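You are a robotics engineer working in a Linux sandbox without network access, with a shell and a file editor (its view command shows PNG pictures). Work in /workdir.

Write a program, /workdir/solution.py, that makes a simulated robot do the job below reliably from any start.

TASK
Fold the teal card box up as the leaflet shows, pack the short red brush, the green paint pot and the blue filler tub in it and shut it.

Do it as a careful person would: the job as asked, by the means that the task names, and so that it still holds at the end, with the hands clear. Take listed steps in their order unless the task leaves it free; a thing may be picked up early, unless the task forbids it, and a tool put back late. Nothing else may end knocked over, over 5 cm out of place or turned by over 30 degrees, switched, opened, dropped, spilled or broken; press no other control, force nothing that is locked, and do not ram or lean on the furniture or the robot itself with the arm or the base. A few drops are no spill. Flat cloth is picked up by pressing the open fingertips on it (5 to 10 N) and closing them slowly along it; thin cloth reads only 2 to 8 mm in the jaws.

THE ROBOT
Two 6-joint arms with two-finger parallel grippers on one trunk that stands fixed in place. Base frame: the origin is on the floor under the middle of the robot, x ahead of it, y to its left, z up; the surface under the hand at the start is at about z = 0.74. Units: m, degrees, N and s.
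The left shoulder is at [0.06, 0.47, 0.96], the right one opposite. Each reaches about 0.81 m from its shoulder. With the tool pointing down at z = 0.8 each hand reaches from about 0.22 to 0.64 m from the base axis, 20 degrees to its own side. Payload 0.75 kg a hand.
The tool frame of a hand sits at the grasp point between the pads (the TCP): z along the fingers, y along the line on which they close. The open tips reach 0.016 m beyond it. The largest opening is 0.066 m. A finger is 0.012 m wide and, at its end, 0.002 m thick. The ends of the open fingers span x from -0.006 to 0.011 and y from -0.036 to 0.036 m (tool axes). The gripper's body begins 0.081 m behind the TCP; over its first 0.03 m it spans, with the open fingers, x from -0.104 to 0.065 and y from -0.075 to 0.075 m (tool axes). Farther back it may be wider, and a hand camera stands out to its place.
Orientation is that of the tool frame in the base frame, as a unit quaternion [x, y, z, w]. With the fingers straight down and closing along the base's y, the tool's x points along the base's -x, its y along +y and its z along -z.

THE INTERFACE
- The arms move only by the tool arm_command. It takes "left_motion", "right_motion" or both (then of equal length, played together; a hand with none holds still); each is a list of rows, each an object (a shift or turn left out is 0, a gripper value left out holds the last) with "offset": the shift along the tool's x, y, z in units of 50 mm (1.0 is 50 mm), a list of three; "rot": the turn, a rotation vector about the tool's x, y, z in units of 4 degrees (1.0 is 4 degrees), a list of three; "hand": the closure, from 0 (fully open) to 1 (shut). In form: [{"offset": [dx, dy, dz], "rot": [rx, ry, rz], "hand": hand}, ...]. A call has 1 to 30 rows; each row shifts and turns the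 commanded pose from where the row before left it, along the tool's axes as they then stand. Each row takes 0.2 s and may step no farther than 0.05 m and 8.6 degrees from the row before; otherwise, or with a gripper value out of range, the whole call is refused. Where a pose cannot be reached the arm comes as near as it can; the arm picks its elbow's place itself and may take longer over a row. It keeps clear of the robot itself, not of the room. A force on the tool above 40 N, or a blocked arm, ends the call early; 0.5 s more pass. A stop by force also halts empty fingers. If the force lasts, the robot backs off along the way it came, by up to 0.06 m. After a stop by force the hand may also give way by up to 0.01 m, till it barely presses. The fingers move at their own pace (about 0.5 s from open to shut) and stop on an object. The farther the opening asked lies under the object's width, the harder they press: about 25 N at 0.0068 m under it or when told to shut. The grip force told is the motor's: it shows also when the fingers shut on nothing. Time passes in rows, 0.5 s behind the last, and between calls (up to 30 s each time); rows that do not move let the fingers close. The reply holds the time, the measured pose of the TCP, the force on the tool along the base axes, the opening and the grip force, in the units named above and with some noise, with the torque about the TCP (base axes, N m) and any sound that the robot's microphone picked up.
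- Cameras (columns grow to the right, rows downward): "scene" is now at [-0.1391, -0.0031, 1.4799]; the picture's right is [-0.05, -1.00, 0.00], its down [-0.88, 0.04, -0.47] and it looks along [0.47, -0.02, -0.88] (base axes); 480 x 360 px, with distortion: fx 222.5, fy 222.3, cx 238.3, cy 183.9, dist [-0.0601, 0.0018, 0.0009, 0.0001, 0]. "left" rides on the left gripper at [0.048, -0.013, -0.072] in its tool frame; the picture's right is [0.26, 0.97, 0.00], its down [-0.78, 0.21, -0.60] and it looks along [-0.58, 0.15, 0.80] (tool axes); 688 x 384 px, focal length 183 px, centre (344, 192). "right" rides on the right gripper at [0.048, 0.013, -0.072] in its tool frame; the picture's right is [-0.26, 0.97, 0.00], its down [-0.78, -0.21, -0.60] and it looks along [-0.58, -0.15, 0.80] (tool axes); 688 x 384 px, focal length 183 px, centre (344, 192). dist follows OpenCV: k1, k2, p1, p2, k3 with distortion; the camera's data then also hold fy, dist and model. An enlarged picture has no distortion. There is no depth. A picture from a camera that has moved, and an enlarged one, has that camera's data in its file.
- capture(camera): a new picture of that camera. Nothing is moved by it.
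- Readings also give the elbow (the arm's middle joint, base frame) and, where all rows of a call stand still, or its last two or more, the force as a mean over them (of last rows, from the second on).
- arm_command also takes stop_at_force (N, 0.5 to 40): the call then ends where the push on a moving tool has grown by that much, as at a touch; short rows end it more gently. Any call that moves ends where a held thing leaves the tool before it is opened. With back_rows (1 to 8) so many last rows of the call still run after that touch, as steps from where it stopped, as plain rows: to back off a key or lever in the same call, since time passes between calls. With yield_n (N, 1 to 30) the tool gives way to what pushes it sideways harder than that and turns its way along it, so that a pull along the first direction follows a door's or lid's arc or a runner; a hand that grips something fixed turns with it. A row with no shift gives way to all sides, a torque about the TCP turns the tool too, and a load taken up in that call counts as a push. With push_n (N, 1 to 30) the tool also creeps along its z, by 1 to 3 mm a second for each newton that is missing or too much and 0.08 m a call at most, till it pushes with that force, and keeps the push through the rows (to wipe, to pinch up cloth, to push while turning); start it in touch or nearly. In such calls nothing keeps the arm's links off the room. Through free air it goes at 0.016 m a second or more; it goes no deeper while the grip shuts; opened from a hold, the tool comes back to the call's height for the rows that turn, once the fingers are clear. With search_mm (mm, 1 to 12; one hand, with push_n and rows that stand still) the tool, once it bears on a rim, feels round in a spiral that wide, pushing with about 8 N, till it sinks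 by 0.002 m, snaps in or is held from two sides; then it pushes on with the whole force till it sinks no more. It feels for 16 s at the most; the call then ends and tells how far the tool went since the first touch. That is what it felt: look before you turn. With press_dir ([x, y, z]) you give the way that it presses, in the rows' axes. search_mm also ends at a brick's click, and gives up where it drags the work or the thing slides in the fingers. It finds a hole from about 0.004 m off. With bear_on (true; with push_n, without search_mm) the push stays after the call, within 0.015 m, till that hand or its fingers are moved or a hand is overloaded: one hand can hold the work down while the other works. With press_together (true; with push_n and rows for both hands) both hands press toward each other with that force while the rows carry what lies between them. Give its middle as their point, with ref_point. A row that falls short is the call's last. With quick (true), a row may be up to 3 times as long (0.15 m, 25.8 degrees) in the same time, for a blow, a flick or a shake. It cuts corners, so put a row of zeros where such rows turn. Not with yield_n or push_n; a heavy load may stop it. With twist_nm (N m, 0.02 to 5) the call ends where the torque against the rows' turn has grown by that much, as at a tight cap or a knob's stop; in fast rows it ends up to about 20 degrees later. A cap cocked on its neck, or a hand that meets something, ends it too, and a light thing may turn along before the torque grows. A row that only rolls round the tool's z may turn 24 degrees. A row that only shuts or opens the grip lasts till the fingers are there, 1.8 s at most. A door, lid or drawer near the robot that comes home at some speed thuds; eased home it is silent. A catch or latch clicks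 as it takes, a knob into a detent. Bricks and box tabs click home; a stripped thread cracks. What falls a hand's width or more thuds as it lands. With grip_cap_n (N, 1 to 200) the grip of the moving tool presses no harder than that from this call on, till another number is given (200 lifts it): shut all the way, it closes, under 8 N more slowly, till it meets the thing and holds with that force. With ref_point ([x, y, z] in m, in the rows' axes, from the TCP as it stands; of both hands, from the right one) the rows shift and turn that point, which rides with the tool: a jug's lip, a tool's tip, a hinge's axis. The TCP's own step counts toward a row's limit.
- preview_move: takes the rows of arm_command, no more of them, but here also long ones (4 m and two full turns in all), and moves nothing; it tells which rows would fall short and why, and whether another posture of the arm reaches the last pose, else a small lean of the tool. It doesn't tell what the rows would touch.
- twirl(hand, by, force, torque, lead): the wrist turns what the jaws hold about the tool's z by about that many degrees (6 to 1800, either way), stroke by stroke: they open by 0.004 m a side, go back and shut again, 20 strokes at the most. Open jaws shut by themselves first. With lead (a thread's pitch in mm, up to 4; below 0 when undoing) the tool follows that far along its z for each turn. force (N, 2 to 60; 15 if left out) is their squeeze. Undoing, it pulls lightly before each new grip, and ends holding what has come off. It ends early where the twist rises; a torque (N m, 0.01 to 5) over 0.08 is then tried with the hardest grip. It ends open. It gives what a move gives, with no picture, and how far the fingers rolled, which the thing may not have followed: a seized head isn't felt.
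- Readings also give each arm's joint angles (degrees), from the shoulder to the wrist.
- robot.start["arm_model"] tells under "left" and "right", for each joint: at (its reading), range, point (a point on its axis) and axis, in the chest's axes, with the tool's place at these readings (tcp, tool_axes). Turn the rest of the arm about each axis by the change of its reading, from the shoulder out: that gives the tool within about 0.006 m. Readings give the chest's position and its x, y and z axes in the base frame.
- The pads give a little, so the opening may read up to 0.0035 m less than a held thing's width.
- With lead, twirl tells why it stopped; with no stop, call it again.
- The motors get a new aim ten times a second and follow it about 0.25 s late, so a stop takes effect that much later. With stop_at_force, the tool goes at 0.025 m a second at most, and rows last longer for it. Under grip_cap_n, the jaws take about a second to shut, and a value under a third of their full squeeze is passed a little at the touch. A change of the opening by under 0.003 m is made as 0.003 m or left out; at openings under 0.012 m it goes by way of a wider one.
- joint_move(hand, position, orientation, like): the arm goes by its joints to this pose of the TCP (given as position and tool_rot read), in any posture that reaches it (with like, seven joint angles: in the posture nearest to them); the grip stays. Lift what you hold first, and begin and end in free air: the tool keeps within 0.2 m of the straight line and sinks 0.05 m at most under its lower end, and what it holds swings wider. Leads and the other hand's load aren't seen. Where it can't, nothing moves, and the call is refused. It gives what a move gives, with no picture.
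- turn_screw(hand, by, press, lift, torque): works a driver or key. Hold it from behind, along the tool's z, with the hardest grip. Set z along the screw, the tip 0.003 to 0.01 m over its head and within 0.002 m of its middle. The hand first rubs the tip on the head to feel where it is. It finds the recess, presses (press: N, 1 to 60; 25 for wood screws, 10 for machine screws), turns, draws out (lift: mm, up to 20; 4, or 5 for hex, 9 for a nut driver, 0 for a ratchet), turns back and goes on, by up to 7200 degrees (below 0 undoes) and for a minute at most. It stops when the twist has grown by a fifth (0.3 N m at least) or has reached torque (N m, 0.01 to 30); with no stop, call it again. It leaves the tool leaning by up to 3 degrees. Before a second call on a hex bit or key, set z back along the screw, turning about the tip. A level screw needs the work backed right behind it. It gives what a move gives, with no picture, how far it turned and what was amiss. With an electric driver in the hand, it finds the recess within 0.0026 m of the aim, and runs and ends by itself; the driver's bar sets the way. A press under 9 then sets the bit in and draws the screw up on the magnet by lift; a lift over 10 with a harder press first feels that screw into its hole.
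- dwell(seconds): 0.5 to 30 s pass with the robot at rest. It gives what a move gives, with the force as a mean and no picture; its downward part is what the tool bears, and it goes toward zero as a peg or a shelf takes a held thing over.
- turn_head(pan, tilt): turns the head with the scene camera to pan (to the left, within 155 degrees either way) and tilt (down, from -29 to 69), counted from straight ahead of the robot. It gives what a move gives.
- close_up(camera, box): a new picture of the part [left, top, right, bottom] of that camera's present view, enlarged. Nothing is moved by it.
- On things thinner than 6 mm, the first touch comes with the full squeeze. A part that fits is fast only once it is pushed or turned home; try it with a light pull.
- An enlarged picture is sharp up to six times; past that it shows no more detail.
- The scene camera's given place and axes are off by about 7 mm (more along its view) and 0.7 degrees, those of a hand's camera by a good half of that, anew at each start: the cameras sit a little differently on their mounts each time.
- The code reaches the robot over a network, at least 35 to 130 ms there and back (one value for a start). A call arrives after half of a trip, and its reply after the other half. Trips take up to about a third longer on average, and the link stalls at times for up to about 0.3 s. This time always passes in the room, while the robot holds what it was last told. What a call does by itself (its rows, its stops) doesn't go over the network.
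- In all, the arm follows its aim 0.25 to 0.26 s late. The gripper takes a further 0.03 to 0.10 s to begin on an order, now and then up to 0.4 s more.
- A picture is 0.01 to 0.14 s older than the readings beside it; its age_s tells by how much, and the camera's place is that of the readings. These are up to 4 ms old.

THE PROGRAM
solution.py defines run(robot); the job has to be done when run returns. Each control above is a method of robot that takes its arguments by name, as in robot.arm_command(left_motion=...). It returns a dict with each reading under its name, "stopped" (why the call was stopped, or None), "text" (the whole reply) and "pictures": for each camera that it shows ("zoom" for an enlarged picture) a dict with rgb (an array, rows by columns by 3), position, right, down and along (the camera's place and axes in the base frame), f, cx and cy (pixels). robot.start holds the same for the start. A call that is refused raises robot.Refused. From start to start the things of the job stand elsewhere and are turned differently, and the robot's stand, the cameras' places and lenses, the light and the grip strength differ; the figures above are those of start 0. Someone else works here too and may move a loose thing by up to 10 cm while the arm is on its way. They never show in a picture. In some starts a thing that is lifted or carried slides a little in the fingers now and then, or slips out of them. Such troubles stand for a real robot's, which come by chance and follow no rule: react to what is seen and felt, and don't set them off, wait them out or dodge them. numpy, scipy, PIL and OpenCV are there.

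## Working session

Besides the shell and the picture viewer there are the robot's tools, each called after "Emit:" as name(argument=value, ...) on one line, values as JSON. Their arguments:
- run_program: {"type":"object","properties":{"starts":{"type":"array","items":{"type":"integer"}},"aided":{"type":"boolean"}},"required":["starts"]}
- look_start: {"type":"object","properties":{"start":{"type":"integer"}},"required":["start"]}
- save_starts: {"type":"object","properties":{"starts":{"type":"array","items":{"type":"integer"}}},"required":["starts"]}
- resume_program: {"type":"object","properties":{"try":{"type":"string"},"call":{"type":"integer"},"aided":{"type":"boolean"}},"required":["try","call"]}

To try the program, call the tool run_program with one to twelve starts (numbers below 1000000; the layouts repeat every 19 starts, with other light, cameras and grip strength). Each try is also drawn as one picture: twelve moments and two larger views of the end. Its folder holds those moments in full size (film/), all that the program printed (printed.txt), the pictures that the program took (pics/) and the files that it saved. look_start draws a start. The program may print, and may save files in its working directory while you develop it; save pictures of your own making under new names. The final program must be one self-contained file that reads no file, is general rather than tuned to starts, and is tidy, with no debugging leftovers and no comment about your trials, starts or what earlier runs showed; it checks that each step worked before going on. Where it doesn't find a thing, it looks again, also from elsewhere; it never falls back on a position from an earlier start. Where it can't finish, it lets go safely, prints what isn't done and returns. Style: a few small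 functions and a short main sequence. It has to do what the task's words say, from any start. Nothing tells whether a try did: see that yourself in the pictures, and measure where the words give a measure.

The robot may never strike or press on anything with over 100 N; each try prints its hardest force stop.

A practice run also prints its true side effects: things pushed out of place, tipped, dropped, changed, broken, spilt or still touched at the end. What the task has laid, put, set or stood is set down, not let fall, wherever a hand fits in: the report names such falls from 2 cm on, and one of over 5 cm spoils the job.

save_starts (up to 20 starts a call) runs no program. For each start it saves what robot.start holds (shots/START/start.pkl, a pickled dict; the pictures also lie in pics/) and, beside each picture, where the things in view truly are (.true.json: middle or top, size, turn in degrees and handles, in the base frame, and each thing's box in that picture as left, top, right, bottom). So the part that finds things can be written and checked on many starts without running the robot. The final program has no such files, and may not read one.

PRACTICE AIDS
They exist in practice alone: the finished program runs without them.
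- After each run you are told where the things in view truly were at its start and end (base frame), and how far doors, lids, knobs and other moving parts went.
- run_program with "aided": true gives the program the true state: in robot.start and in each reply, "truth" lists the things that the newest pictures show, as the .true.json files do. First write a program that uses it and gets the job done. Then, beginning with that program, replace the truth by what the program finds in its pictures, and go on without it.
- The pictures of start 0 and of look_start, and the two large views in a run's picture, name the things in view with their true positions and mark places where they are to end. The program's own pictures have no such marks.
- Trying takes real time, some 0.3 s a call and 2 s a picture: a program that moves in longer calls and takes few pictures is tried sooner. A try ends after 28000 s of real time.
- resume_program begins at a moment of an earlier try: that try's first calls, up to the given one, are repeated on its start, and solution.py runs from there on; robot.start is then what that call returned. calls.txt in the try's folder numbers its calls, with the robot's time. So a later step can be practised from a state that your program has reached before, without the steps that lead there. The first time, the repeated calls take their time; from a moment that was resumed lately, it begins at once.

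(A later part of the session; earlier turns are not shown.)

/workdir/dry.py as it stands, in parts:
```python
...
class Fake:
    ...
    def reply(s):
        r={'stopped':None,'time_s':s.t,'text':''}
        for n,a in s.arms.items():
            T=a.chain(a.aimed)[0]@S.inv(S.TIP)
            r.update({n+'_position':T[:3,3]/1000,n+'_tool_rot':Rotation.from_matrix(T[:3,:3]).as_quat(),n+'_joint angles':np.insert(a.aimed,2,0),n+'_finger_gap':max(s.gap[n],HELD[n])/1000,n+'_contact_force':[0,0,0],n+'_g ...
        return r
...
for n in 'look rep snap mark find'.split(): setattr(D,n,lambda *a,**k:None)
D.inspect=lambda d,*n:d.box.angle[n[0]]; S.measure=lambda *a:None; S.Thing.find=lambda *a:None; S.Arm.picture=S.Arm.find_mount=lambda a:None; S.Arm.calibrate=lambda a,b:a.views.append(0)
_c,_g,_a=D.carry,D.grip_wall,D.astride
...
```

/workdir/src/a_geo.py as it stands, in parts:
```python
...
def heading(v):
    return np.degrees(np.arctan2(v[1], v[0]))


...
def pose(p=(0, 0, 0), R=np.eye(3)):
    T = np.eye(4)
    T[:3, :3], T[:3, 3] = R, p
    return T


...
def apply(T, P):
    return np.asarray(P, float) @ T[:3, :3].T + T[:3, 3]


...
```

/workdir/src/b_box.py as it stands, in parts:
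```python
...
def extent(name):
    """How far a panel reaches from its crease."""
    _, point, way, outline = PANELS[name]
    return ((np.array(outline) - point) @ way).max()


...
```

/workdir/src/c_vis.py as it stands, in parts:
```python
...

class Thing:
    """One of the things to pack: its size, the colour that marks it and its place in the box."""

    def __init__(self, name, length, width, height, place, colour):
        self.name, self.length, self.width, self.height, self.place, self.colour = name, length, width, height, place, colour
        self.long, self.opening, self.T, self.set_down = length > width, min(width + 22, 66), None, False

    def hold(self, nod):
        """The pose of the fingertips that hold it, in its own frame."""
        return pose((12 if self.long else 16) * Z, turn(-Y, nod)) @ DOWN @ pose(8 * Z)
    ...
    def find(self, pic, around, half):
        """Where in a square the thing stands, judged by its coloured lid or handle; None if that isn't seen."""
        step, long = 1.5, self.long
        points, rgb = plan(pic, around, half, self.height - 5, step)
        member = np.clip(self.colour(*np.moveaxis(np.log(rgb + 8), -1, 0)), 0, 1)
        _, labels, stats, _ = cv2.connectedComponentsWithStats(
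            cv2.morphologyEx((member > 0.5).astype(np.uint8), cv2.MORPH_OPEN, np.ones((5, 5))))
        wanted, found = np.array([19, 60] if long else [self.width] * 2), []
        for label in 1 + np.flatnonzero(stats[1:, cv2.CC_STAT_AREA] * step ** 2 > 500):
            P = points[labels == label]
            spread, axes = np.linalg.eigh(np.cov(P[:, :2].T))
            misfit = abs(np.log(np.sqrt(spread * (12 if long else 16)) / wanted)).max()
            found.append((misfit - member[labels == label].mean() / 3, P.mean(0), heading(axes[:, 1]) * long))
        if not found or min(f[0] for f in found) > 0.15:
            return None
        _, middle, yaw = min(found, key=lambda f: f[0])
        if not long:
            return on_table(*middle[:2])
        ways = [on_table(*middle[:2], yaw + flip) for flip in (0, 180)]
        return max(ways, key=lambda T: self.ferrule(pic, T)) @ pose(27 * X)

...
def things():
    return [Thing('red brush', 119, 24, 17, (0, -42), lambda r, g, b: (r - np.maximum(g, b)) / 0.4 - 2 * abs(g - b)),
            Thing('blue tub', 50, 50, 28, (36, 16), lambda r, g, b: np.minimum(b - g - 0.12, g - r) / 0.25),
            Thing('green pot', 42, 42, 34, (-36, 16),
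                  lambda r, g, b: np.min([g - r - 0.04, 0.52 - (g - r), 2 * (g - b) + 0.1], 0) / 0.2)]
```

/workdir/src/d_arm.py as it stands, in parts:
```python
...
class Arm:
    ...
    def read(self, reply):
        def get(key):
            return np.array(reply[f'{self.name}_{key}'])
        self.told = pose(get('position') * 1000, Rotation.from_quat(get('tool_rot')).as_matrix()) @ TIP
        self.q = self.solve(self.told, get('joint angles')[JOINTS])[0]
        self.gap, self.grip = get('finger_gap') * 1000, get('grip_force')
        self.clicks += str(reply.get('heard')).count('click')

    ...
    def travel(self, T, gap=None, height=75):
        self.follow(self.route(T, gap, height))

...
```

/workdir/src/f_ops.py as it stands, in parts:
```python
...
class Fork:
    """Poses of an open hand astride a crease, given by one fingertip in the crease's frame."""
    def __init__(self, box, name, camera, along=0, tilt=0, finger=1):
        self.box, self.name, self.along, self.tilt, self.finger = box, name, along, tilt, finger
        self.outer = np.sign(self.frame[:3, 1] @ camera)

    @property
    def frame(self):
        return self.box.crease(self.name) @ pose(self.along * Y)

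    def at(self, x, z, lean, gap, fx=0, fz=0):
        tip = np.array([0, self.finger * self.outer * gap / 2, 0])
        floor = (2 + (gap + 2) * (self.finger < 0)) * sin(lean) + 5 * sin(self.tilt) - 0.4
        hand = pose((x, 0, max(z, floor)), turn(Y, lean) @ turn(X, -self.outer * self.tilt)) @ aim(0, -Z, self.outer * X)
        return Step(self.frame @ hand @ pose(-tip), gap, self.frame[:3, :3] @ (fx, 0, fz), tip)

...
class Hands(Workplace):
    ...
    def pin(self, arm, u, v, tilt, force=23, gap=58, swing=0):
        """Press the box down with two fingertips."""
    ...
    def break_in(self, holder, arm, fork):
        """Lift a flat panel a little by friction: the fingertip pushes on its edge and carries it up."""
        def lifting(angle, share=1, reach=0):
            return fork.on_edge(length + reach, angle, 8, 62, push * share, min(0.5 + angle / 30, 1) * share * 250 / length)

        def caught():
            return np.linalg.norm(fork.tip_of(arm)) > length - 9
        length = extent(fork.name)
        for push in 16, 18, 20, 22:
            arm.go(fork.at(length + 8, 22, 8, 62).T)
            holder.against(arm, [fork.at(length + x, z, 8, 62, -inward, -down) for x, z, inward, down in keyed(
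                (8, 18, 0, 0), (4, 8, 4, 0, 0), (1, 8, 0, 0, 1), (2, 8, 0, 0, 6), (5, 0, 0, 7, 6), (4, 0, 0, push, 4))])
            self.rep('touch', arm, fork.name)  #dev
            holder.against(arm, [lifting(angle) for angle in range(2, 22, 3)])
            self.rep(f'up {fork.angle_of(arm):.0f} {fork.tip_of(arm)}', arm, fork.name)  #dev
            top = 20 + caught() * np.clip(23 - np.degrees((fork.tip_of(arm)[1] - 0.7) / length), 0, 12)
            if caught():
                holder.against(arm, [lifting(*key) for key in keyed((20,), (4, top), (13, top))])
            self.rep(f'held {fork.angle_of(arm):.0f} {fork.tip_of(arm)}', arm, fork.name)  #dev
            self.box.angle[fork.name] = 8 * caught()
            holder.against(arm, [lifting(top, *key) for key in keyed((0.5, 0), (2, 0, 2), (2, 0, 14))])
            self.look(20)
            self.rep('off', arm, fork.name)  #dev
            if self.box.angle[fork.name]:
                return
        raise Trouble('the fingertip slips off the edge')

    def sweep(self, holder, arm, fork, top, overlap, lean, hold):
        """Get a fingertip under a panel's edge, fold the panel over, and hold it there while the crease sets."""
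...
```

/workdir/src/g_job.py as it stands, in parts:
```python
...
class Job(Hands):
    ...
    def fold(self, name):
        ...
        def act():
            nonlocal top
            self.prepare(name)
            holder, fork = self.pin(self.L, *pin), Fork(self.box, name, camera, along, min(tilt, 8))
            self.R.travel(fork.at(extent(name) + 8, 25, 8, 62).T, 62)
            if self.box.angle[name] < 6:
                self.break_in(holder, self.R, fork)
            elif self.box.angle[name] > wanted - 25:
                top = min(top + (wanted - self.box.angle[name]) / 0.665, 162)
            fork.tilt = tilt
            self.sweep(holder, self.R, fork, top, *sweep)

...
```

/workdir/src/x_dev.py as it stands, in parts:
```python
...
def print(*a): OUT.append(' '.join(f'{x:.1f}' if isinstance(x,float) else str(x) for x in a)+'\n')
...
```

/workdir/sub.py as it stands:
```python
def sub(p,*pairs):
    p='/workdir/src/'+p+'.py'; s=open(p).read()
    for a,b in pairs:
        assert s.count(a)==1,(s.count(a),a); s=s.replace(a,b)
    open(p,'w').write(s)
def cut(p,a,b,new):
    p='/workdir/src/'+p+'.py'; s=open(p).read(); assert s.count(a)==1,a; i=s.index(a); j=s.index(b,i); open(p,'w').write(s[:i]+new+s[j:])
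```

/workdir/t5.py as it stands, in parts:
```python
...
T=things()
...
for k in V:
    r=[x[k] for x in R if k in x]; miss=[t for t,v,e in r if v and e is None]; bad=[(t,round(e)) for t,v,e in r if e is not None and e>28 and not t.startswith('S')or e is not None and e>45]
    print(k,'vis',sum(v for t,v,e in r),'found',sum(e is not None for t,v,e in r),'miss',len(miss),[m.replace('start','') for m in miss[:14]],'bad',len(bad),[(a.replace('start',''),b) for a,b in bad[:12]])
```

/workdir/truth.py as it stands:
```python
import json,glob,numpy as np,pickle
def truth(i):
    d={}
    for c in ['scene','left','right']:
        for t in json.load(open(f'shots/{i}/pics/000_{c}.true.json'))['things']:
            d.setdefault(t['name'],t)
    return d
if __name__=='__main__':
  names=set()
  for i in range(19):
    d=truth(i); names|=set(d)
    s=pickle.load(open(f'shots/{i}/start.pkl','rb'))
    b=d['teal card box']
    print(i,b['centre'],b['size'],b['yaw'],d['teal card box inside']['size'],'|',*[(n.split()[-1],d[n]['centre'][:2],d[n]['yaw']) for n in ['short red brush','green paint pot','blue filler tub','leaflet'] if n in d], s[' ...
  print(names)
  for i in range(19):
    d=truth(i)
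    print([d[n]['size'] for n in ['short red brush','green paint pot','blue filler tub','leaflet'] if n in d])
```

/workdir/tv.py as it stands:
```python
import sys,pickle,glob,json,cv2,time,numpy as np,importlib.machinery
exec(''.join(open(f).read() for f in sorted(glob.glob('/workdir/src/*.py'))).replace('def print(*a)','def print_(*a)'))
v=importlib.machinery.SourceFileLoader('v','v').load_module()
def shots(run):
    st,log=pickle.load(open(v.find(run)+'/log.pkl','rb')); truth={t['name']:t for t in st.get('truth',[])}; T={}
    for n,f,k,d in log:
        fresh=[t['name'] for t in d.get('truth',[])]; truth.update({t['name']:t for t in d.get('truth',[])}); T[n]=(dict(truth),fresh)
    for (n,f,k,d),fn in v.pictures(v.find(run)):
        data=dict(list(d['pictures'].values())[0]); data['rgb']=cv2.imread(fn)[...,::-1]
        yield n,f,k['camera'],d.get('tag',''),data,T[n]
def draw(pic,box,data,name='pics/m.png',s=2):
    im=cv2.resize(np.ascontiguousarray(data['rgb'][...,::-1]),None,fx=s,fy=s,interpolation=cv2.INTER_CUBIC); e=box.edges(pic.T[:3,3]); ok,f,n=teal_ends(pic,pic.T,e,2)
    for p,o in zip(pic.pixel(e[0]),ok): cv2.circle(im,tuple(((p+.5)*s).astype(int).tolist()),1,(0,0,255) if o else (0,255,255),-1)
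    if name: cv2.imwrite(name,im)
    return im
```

View /workdir/pics/m.png

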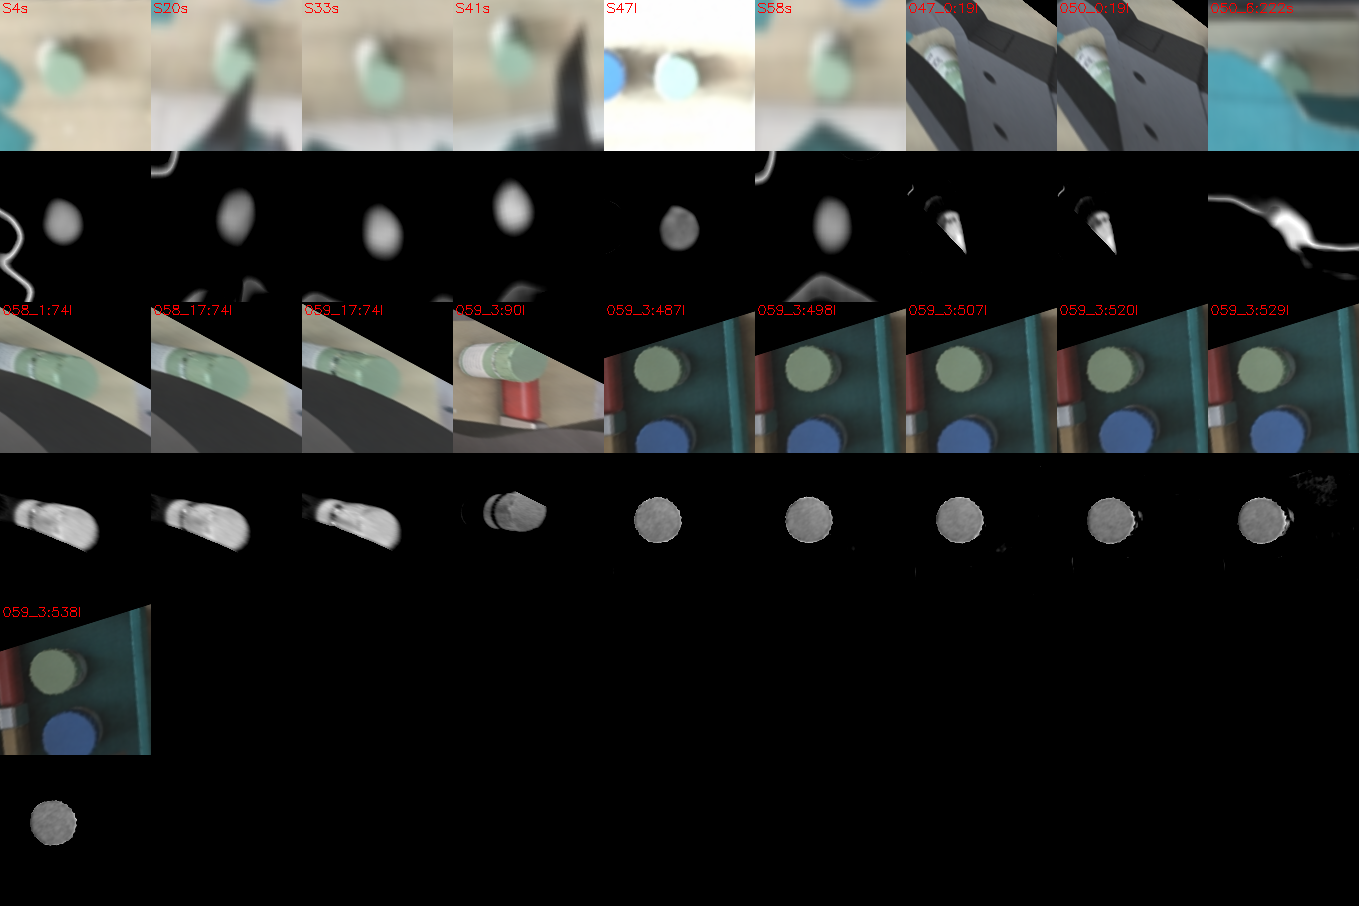

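```bash
cd /workdir && cat > e.py <<'E'
from sub import *
sub('c_vis',('''        _, labels, stats, _ = cv2.connectedComponentsWithStats(
            cv2.morphologyEx((member > 0.5).astype(np.uint8), cv2.MORPH_OPEN, np.ones((5, 5))))
        wanted, found = np.array([19, 60] if long else [self.width] * 2), []
        for label in 1 + np.flatnonzero(stats[1:, cv2.CC_STAT_AREA] * step ** 2 > 500):
            P = points[labels == label]
            spread, axes = np.linalg.eigh(np.cov(P[:, :2].T))
            misfit = abs(np.log(np.sqrt(spread * (12 if long else 16)) / wanted)).max()
            found.append((misfit - member[labels == label].mean() / 3, P.mean(0), heading(axes[:, 1]) * long))
''','''        wanted, found = np.array([19, 60] if long else [self.width] * 2), []
        for blob in blobs(member, 600 / step ** 2):
            spread, axes = np.linalg.eigh(np.cov(points[blob][:, :2].T))
            misfit = abs(np.log(np.sqrt(spread * (12 if long else 16)) / wanted)).max()
            found.append((misfit - member[blob].mean() / 3, points[blob].mean(0), heading(axes[:, 1]) * long))
'''),('''class Thing:
''','''def blobs(image, least):
    """The masks of the patches that stand out at one of several levels and have at least so many pixels."""
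    for level in 0.3, 0.5, 0.7:
        mask = cv2.morphologyEx((image > level).astype(np.uint8), cv2.MORPH_OPEN, np.ones((5, 5)))
        _, labels, stats, _ = cv2.connectedComponentsWithStats(mask)
        for label in 1 + np.flatnonzero(stats[1:, cv2.CC_STAT_AREA] > least):
            yield labels == label


class Thing:
'''),('np.min([g - r - 0.04, 0.52 - (g - r), 2 * (g - b) + 0.1], 0) / 0.2','np.min([g - r - 0.03, 0.42 - (g - r), 2 * (g - b) + 0.08, g - 4.3], 0) / 0.18'))
E
python3 e.py && python3 - <<'E'
s=open('t5.py').read()
i,j=s.index("V={"),s.index("def one")
s=s[:i]+"V={'pot':T[2],'tub':T[1],'brush':T[0]}\n"+s[j:]
s=s.replace("if v and e is None]","if v and e is None and not t.startswith(('057_start6:4','057_start6:5'))]").replace("print(k,'vis'","print(k,np.percentile([e for t,v,e in r if e is not None and t[0]!='S'],[50,90]),'vis'")
open('t5.py','w').write(s)
E
python3 t5.py
```

```text
pot [ 9.3 14. ] vis 323 found 333 miss 2 ['047_0:19l', '050_0:19l'] bad 2 [('047_0:93l', 51), ('047_6:101l', 34)]
tub [10.8 18.6] vis 335 found 335 miss 5 ['S42l', '050_6:222s', '058_9:19l', '058_9:92l', '059_3:472s'] bad 13 [('047_6:37l', 31), ('047_6:98l', 44), ('047_6:101l', 28), ('050_6:44l', 31), ('050_6:86l', 44), ('058_3:84l', 44), ('059_3:90l', 45), ('059_3:480l', 38), ('059_3:496l', 37), ('059_3:505l', 37), ('059_3:518l', 38), ('059_3:527l', 38)]
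brush [ 8.6 16.6] vis 331 found 345 miss 18 ['S17l', 'S53l', '047_0:90l', '047_6:19l', '047_6:98l', '050_0:83l', '050_6:19l', '050_6:86l', '050_6:222s', '058_1:19l', '058_17:19l', '058_3:30l', '058_3:90l', '058_9:37l'] bad 8 [('S3s', 51), ('058_3:28l', 43), ('059_3:487l', 60), ('059_3:498l', 61), ('059_3:507l', 61), ('059_3:520l', 61), ('059_3:529l', 61), ('059_3:538l', 62)]
```

```bash
cd /workdir && grep "touch\|\] \. up\|held\|^== " runs/059_start17/out.txt | cut -c1-150; grep "touch\|\] \. up\|held\|^== [349]\|^== 11\|edges" runs/059_start3/out.txt | cut -c1-150 | grep -v "nW="; ./v 059_start3 3 0.9 289 296 311 316 333 358
```

```text
== 1 locating the hands t 6.8
== 2 laying the blank ready t 33.0
== 3 folding the far side up t 122.6
[90] . touch box [328.6 -67.1   0.2] [ 0.1 -0.1 -5.2] fS=0 | gap 64.8 err [-2.  -1.   0.8] F [-16.  -1.  -7.]
[91] . up 17 [43.1 12. ] box [328.3 -67.2  -0.1] [ 0.2  0.1 -5.3] fS=15 | gap 64.8 err [-1.2 -1.8 -1.4] F [-17.  -1.  -5.]
[92] . held 27 [40.7 19.5] box [328.4 -67.2  -0.1] [ 0.2 -0.  -5.3] fS=25 | gap 64.4 err [-0.8 -1.6 -0.4] F [-19.  -3.  -6.]
== 4 folding the near side up t 184.3
[126] . touch box [395.8 -69.9   0.1] [ 0.   0.1 -8.9] nS=0 | gap 64.8 err [ 1.2 -2.1  0.2] F [ 16.   3. -11.]
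[127] . up 15 [44.  10.2] box [396.3 -70.    0. ] [ 0.1  0.  -8.7] nS=14 | gap 64.4 err [ 0.1 -2.3 -3.2] F [15.  0. -7.]
[128] . held 29 [39.5 20.2] box [397.1 -70.    0.1] [ 0.   0.  -8.2] nS=27 | gap 64.4 err [ 1.1 -2.9 -1. ] F [ 16.   3. -13.]
== 5 folding the front ears in t 261.6
== 6 raising the front wall t 334.2
== 7 rolling the front wall over the ears t 377.2
STOPPED 200 stopped in row 5 (left hand): the held thing left the tool; the commanded pose is now the measured one
TEXT 200 stopped in row 5 (left hand): the held thing left the tool; the commanded pose is now the measured one
STOPPED 201 stopped in row 18 (left hand): the held thing left the tool; the commanded pose is now the measured one
TEXT 201 stopped in row 18 (left hand): the held thing left the tool; the commanded pose is now the measured one
== 8 folding the back ears in t 421.1
== 9 folding the far wing up t 492.6
[255] . touch box [337.4  86.3   0.4] [ 0.1  0.  -0.3] fW=0 | gap 64.4 err [-1.9 -1.3  0.5] F [-18.  -2.  -5.]
[256] . up 16 [34.2  8.4] box [338.4  86.6   0. ] [ 0.  -0.  -0.7] fW=12 | gap 65.1 err [-2.2 -2.  -2.1] F [-17.  -1.  -4.]
[257] . held 29 [31.7 16.2] box [338.4  86.6   0.2] [ 0.   0.1 -0.7] fW=24 | gap 64.8 err [-1.8 -2.1 -1. ] F [-20.  -3.  -3.]
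== 10 folding the near wing up t 569.3
[291] . touch box [388.4  99.8   0.2] [ 0.1  0.1 -0.3] nW=0 | gap 64.8 err [ 1.9 -0.9  0.1] F [ 18.   4. -10.]
[292] . up 19 [32.   9.3] box [385.1 100.8   0.1] [ 0.1 -0.   1.2] nW=14 | gap 64.4 err [ 4.1 -2.9 -1.8] F [17.  2.  1.]
[293] . held 30 [29. 15.] box [383.7 101.3   0.1] [ 0.1 -0.1  1.7] nW=24 | gap 64.4 err [ 4.7 -3.5 -1.7] F [17.  4. -5.]
== 11 folding the flap up t 648.3
[327] . touch box [390.8  97.2   0.2] [ 0.1 -0.   0.5] FL=0 | gap 64.4 err [ 0.4 -1.2  0.3] F [  6.  19. -21.]
[328] . up 14 [38.   8.3] box [390.7  97.2  -0.1] [0.  0.  0.6] FL=14 | gap 64.8 err [ 0.5 -1.9 -2.3] F [  4.  18. -14.]
[329] . held 32 [33.7 19. ] box [390.8  97.4   0.4] [0.2 0.  0.5] FL=32 | gap 64.8 err [ 0.8 -0.4  2.1] F [  8.  21. -27.]
== 12 raising the back wall t 715.8
== 13 packing the red brush t 772.1
== 14 packing the blue tub t 793.0
== 15 packing the green pot t 813.6
correction [-6.8  5.7 -2.8  0.4  0.3 -0.1] edges 300.0 401.0
== 3 folding the far side up t 162.0
[106] . touch box [389.7 -73.5   0.1] [ 0.1 -0.  -3.6] fS=0 | gap 64.8 err [-2.1  1.7  1. ] F [-18.  -3.  -4.]
[107] . up 18 [43.2 12.6] box [389.7 -73.4  -0. ] [ 0.1  0.1 -3.6] fS=15 | gap 65.2 err [-1.3  1.6 -0.9] F [-18.  -2.  -5.]
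[108] . held 30 [39.9 21.1] box [389.5 -73.4   0.1] [ 0.1  0.  -3.7] fS=27 | gap 64.8 err [-2.   1.7  1.8] F [-18.  -3.  -7.]
== 4 folding the near side up t 222.2
[132] . touch box [390.3 -73.1  -0.1] [ 0.1 -0.  -3.5] nS=-0 | gap 64.6 err [ 3.1 -5.9 -3.9] F [ 17.   9. -17.]
[133] . up 14 [41.2  8.9] box [391.2 -72.6  -0.1] [ 0. -0. -3.] nS=17 | gap 65.2 err [ 3.2 -6.2 -4.6] F [ 19.  11. -19.]
[134] . held 31 [36.3 19.9] box [391.8 -72.2  -0.1] [ 0.1 -0.  -2.6] nS=32 | gap 65.0 err [ 4.2 -6.3 -2. ] F [ 18.  11. -24.]
== 9 folding the far wing up t 520.4
[257] . touch box [383.8  79.2   0.1] [ 0.  -0.1  1.6] fW=1 | gap 65.0 err [-1.9  0.6  0.5] F [-16.  -1.  -5.]
[258] . up 21 [34.1 11.7] box [384.7  79.5   0.1] [ 0.  -0.1  1.1] fW=18 | gap 64.6 err [-2.1  0.1  1. ] F [-16.   0.  -5.]
[259] . held 26 [32.7 14.4] box [384.9  79.5   0.1] [0.  0.1 1. ] fW=22 | gap 64.4 err [-2.1 -0.1  0.2] F [-16.   1.  -8.]
== 11 folding the flap up t 825.5
[394] . touch box [378.8  89.9   0. ] [0.  0.  1.4] FL=1 | gap 65.0 err [-2.2 -0.6 -0.5] F [  5.  19. -17.]
[395] . up 22 [35.9 13. ] box [378.8  90.    0.1] [0.  0.  1.4] FL=23 | gap 65.4 err [-1.8  0.5  2.5] F [  8.  21. -23.]
[396] . held 32 [33. 19.] box [378.8  90.    0.1] [-0.   0.   1.4] FL=34 | gap 65.4 err [-1.7  2.6  6.3] F [  9.  22. -27.]
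runs/059_start3 6
```

View /workdir/pics/m.png

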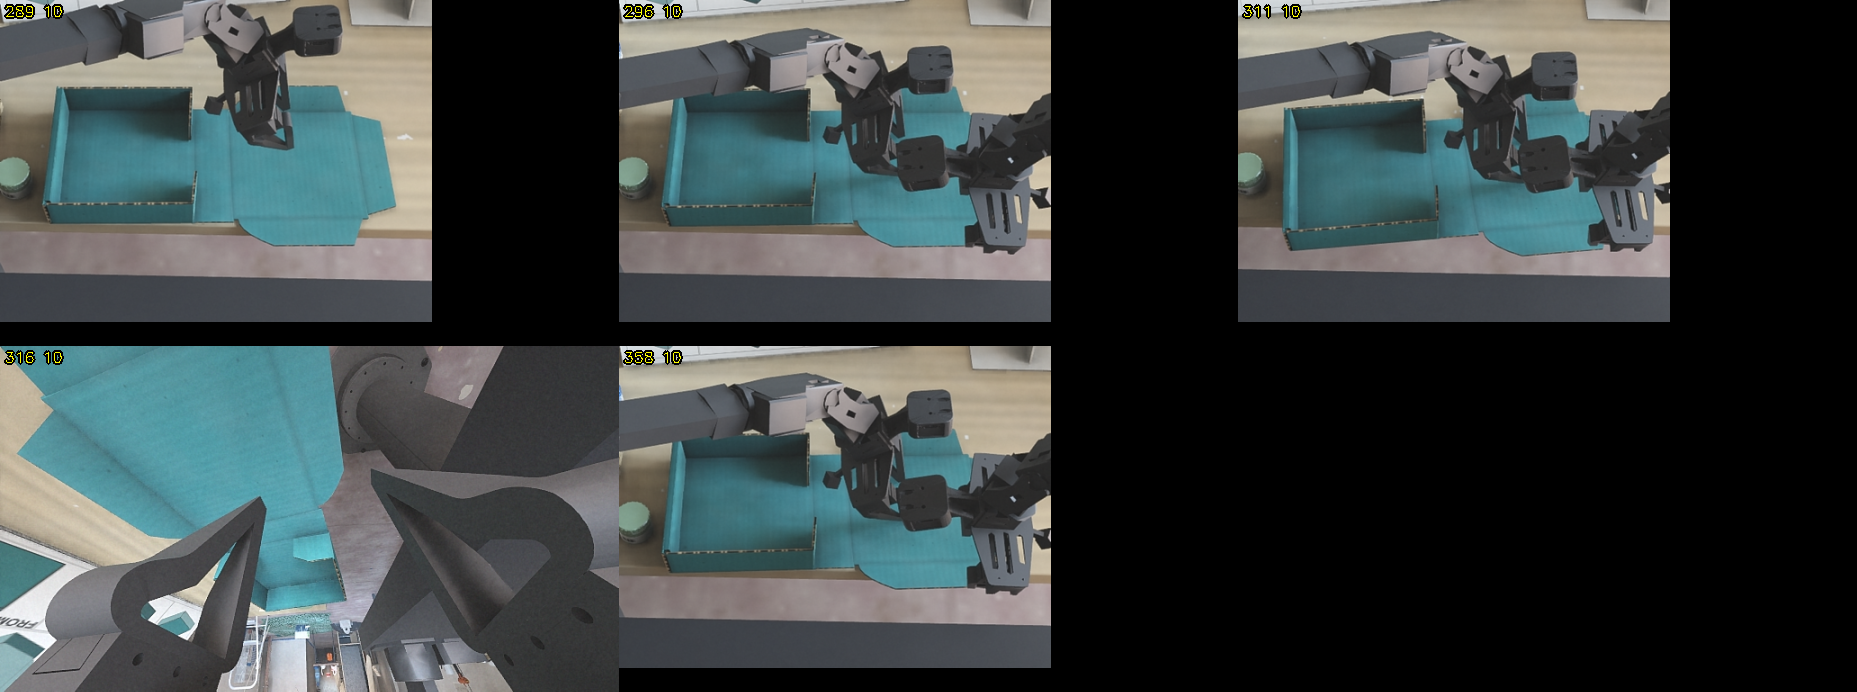

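```bash
cd /workdir && cat > e.py <<'E'
from sub import *
sub('f_ops',('''        self.outer = np.sign(self.frame[:3, 1] @ camera)
''','''        self.outer, self.sink = np.sign(self.frame[:3, 1] @ camera), 0
'''),('pose(self.along * Y)','pose((0, self.along, -self.sink))'),
('''        self.box, self.name, self.along, self.tilt, self.finger = box, name, along, tilt, finger
        self.outer, self.sink = np.sign(self.frame[:3, 1] @ camera), 0
''','''        self.box, self.name, self.along, self.tilt, self.finger, self.sink = box, name, along, tilt, finger, 0
        self.outer = np.sign(self.frame[:3, 1] @ camera)
'''),
('''        length = extent(fork.name)
        for push in 16, 18, 20, 22:
''','''        length = extent(fork.name)
        fork.sink = 7 * (apply(fork.frame, length * X)[0] < self.near - 8)
        for push in 16, 18, 20, 22:
'''))
sub('g_job',('''            holder, fork = self.pin(self.L, *pin), Fork(self.box, name, camera, along, min(tilt, 8))
            self.R.travel(fork.at(extent(name) + 8, 25, 8, 62).T, 62)
            if self.box.angle[name] < 6:
''','''            holder, fork = self.pin(self.L, *pin), Fork(self.box, name, camera, along, min(tilt, 8))
            self.R.travel(fork.at(extent(name) + 8, 25, 8, 62).T, 62)
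            if self.box.angle[name] < 15:
'''),('''            fork.tilt = tilt
            self.sweep(holder, self.R, fork, top, *sweep)''','''            self.sweep(holder, self.R, Fork(self.box, name, camera, along, tilt), top, *sweep)'''))
E
python3 e.py && sed -i "s/r={'stopped':None,'time_s':s.t,'text':''}/r={'stopped':None,'time_s':s.t,'text':'','heard':'click'}/; s/S.Arm.picture=S.Arm.find_mount=lambda a:None/S.Arm.picture=S.Arm.find_mount=lambda a:None; D.measured=lambda *a:None/" dry.py && ./mk 99 && ./dry.py 3 | tail -30
```

```text
##### 3
  !! left carry:1195/carry:87 J5=13 q [ 37.  16. 142. -66.  13. 101.]
  !! left carry:1198/carry:87 J5=13 q [ 37.   4. 141. -34.  21.  67.]
== 4 folding the near side up t 198.9
  !! left break_in:945 platform=16 q [ 45.  53.  70.  39.  41. -77.]
  !! right go:591/sweep:968 platform=18 q [ 63.  34. 101.  -8.  35. -16.]
  !! left sweep:969 platform=17 q [ 45.  53.  70.  39.  41. -77.]
== 10 folding the near wing up t 550.3
  !! left break_in:945 platform=17 q [ 55.  64.  47.  24.  45. -49.]
  !! right go:591/sweep:968 platform=18 q [ 54.  22. 126.  -5.  21. -32.]
  !! left sweep:969 platform=18 q [ 55.  64.  47.  24.  45. -49.]
  !! left go:591/carry:1188/carry:87 reach=7 q [58. 63. 33. -2. 82. 58.]
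  !! left go:591/carry:1191/carry:87 reach=7 q [58. 63. 33. -2. 82. 58.]
  !! left carry:1195/carry:87 reach=8 q [58. 66. 36. -2. 76. 58.]
  !! left carry:1198/carry:87 reach=6 q [58. 62. 33. -2. 83. 58.]
  !! left clear_hands:716/pack:1381 reach=1 q [ 12. -16. 130.   0.  67.  12.]
 time 884
```

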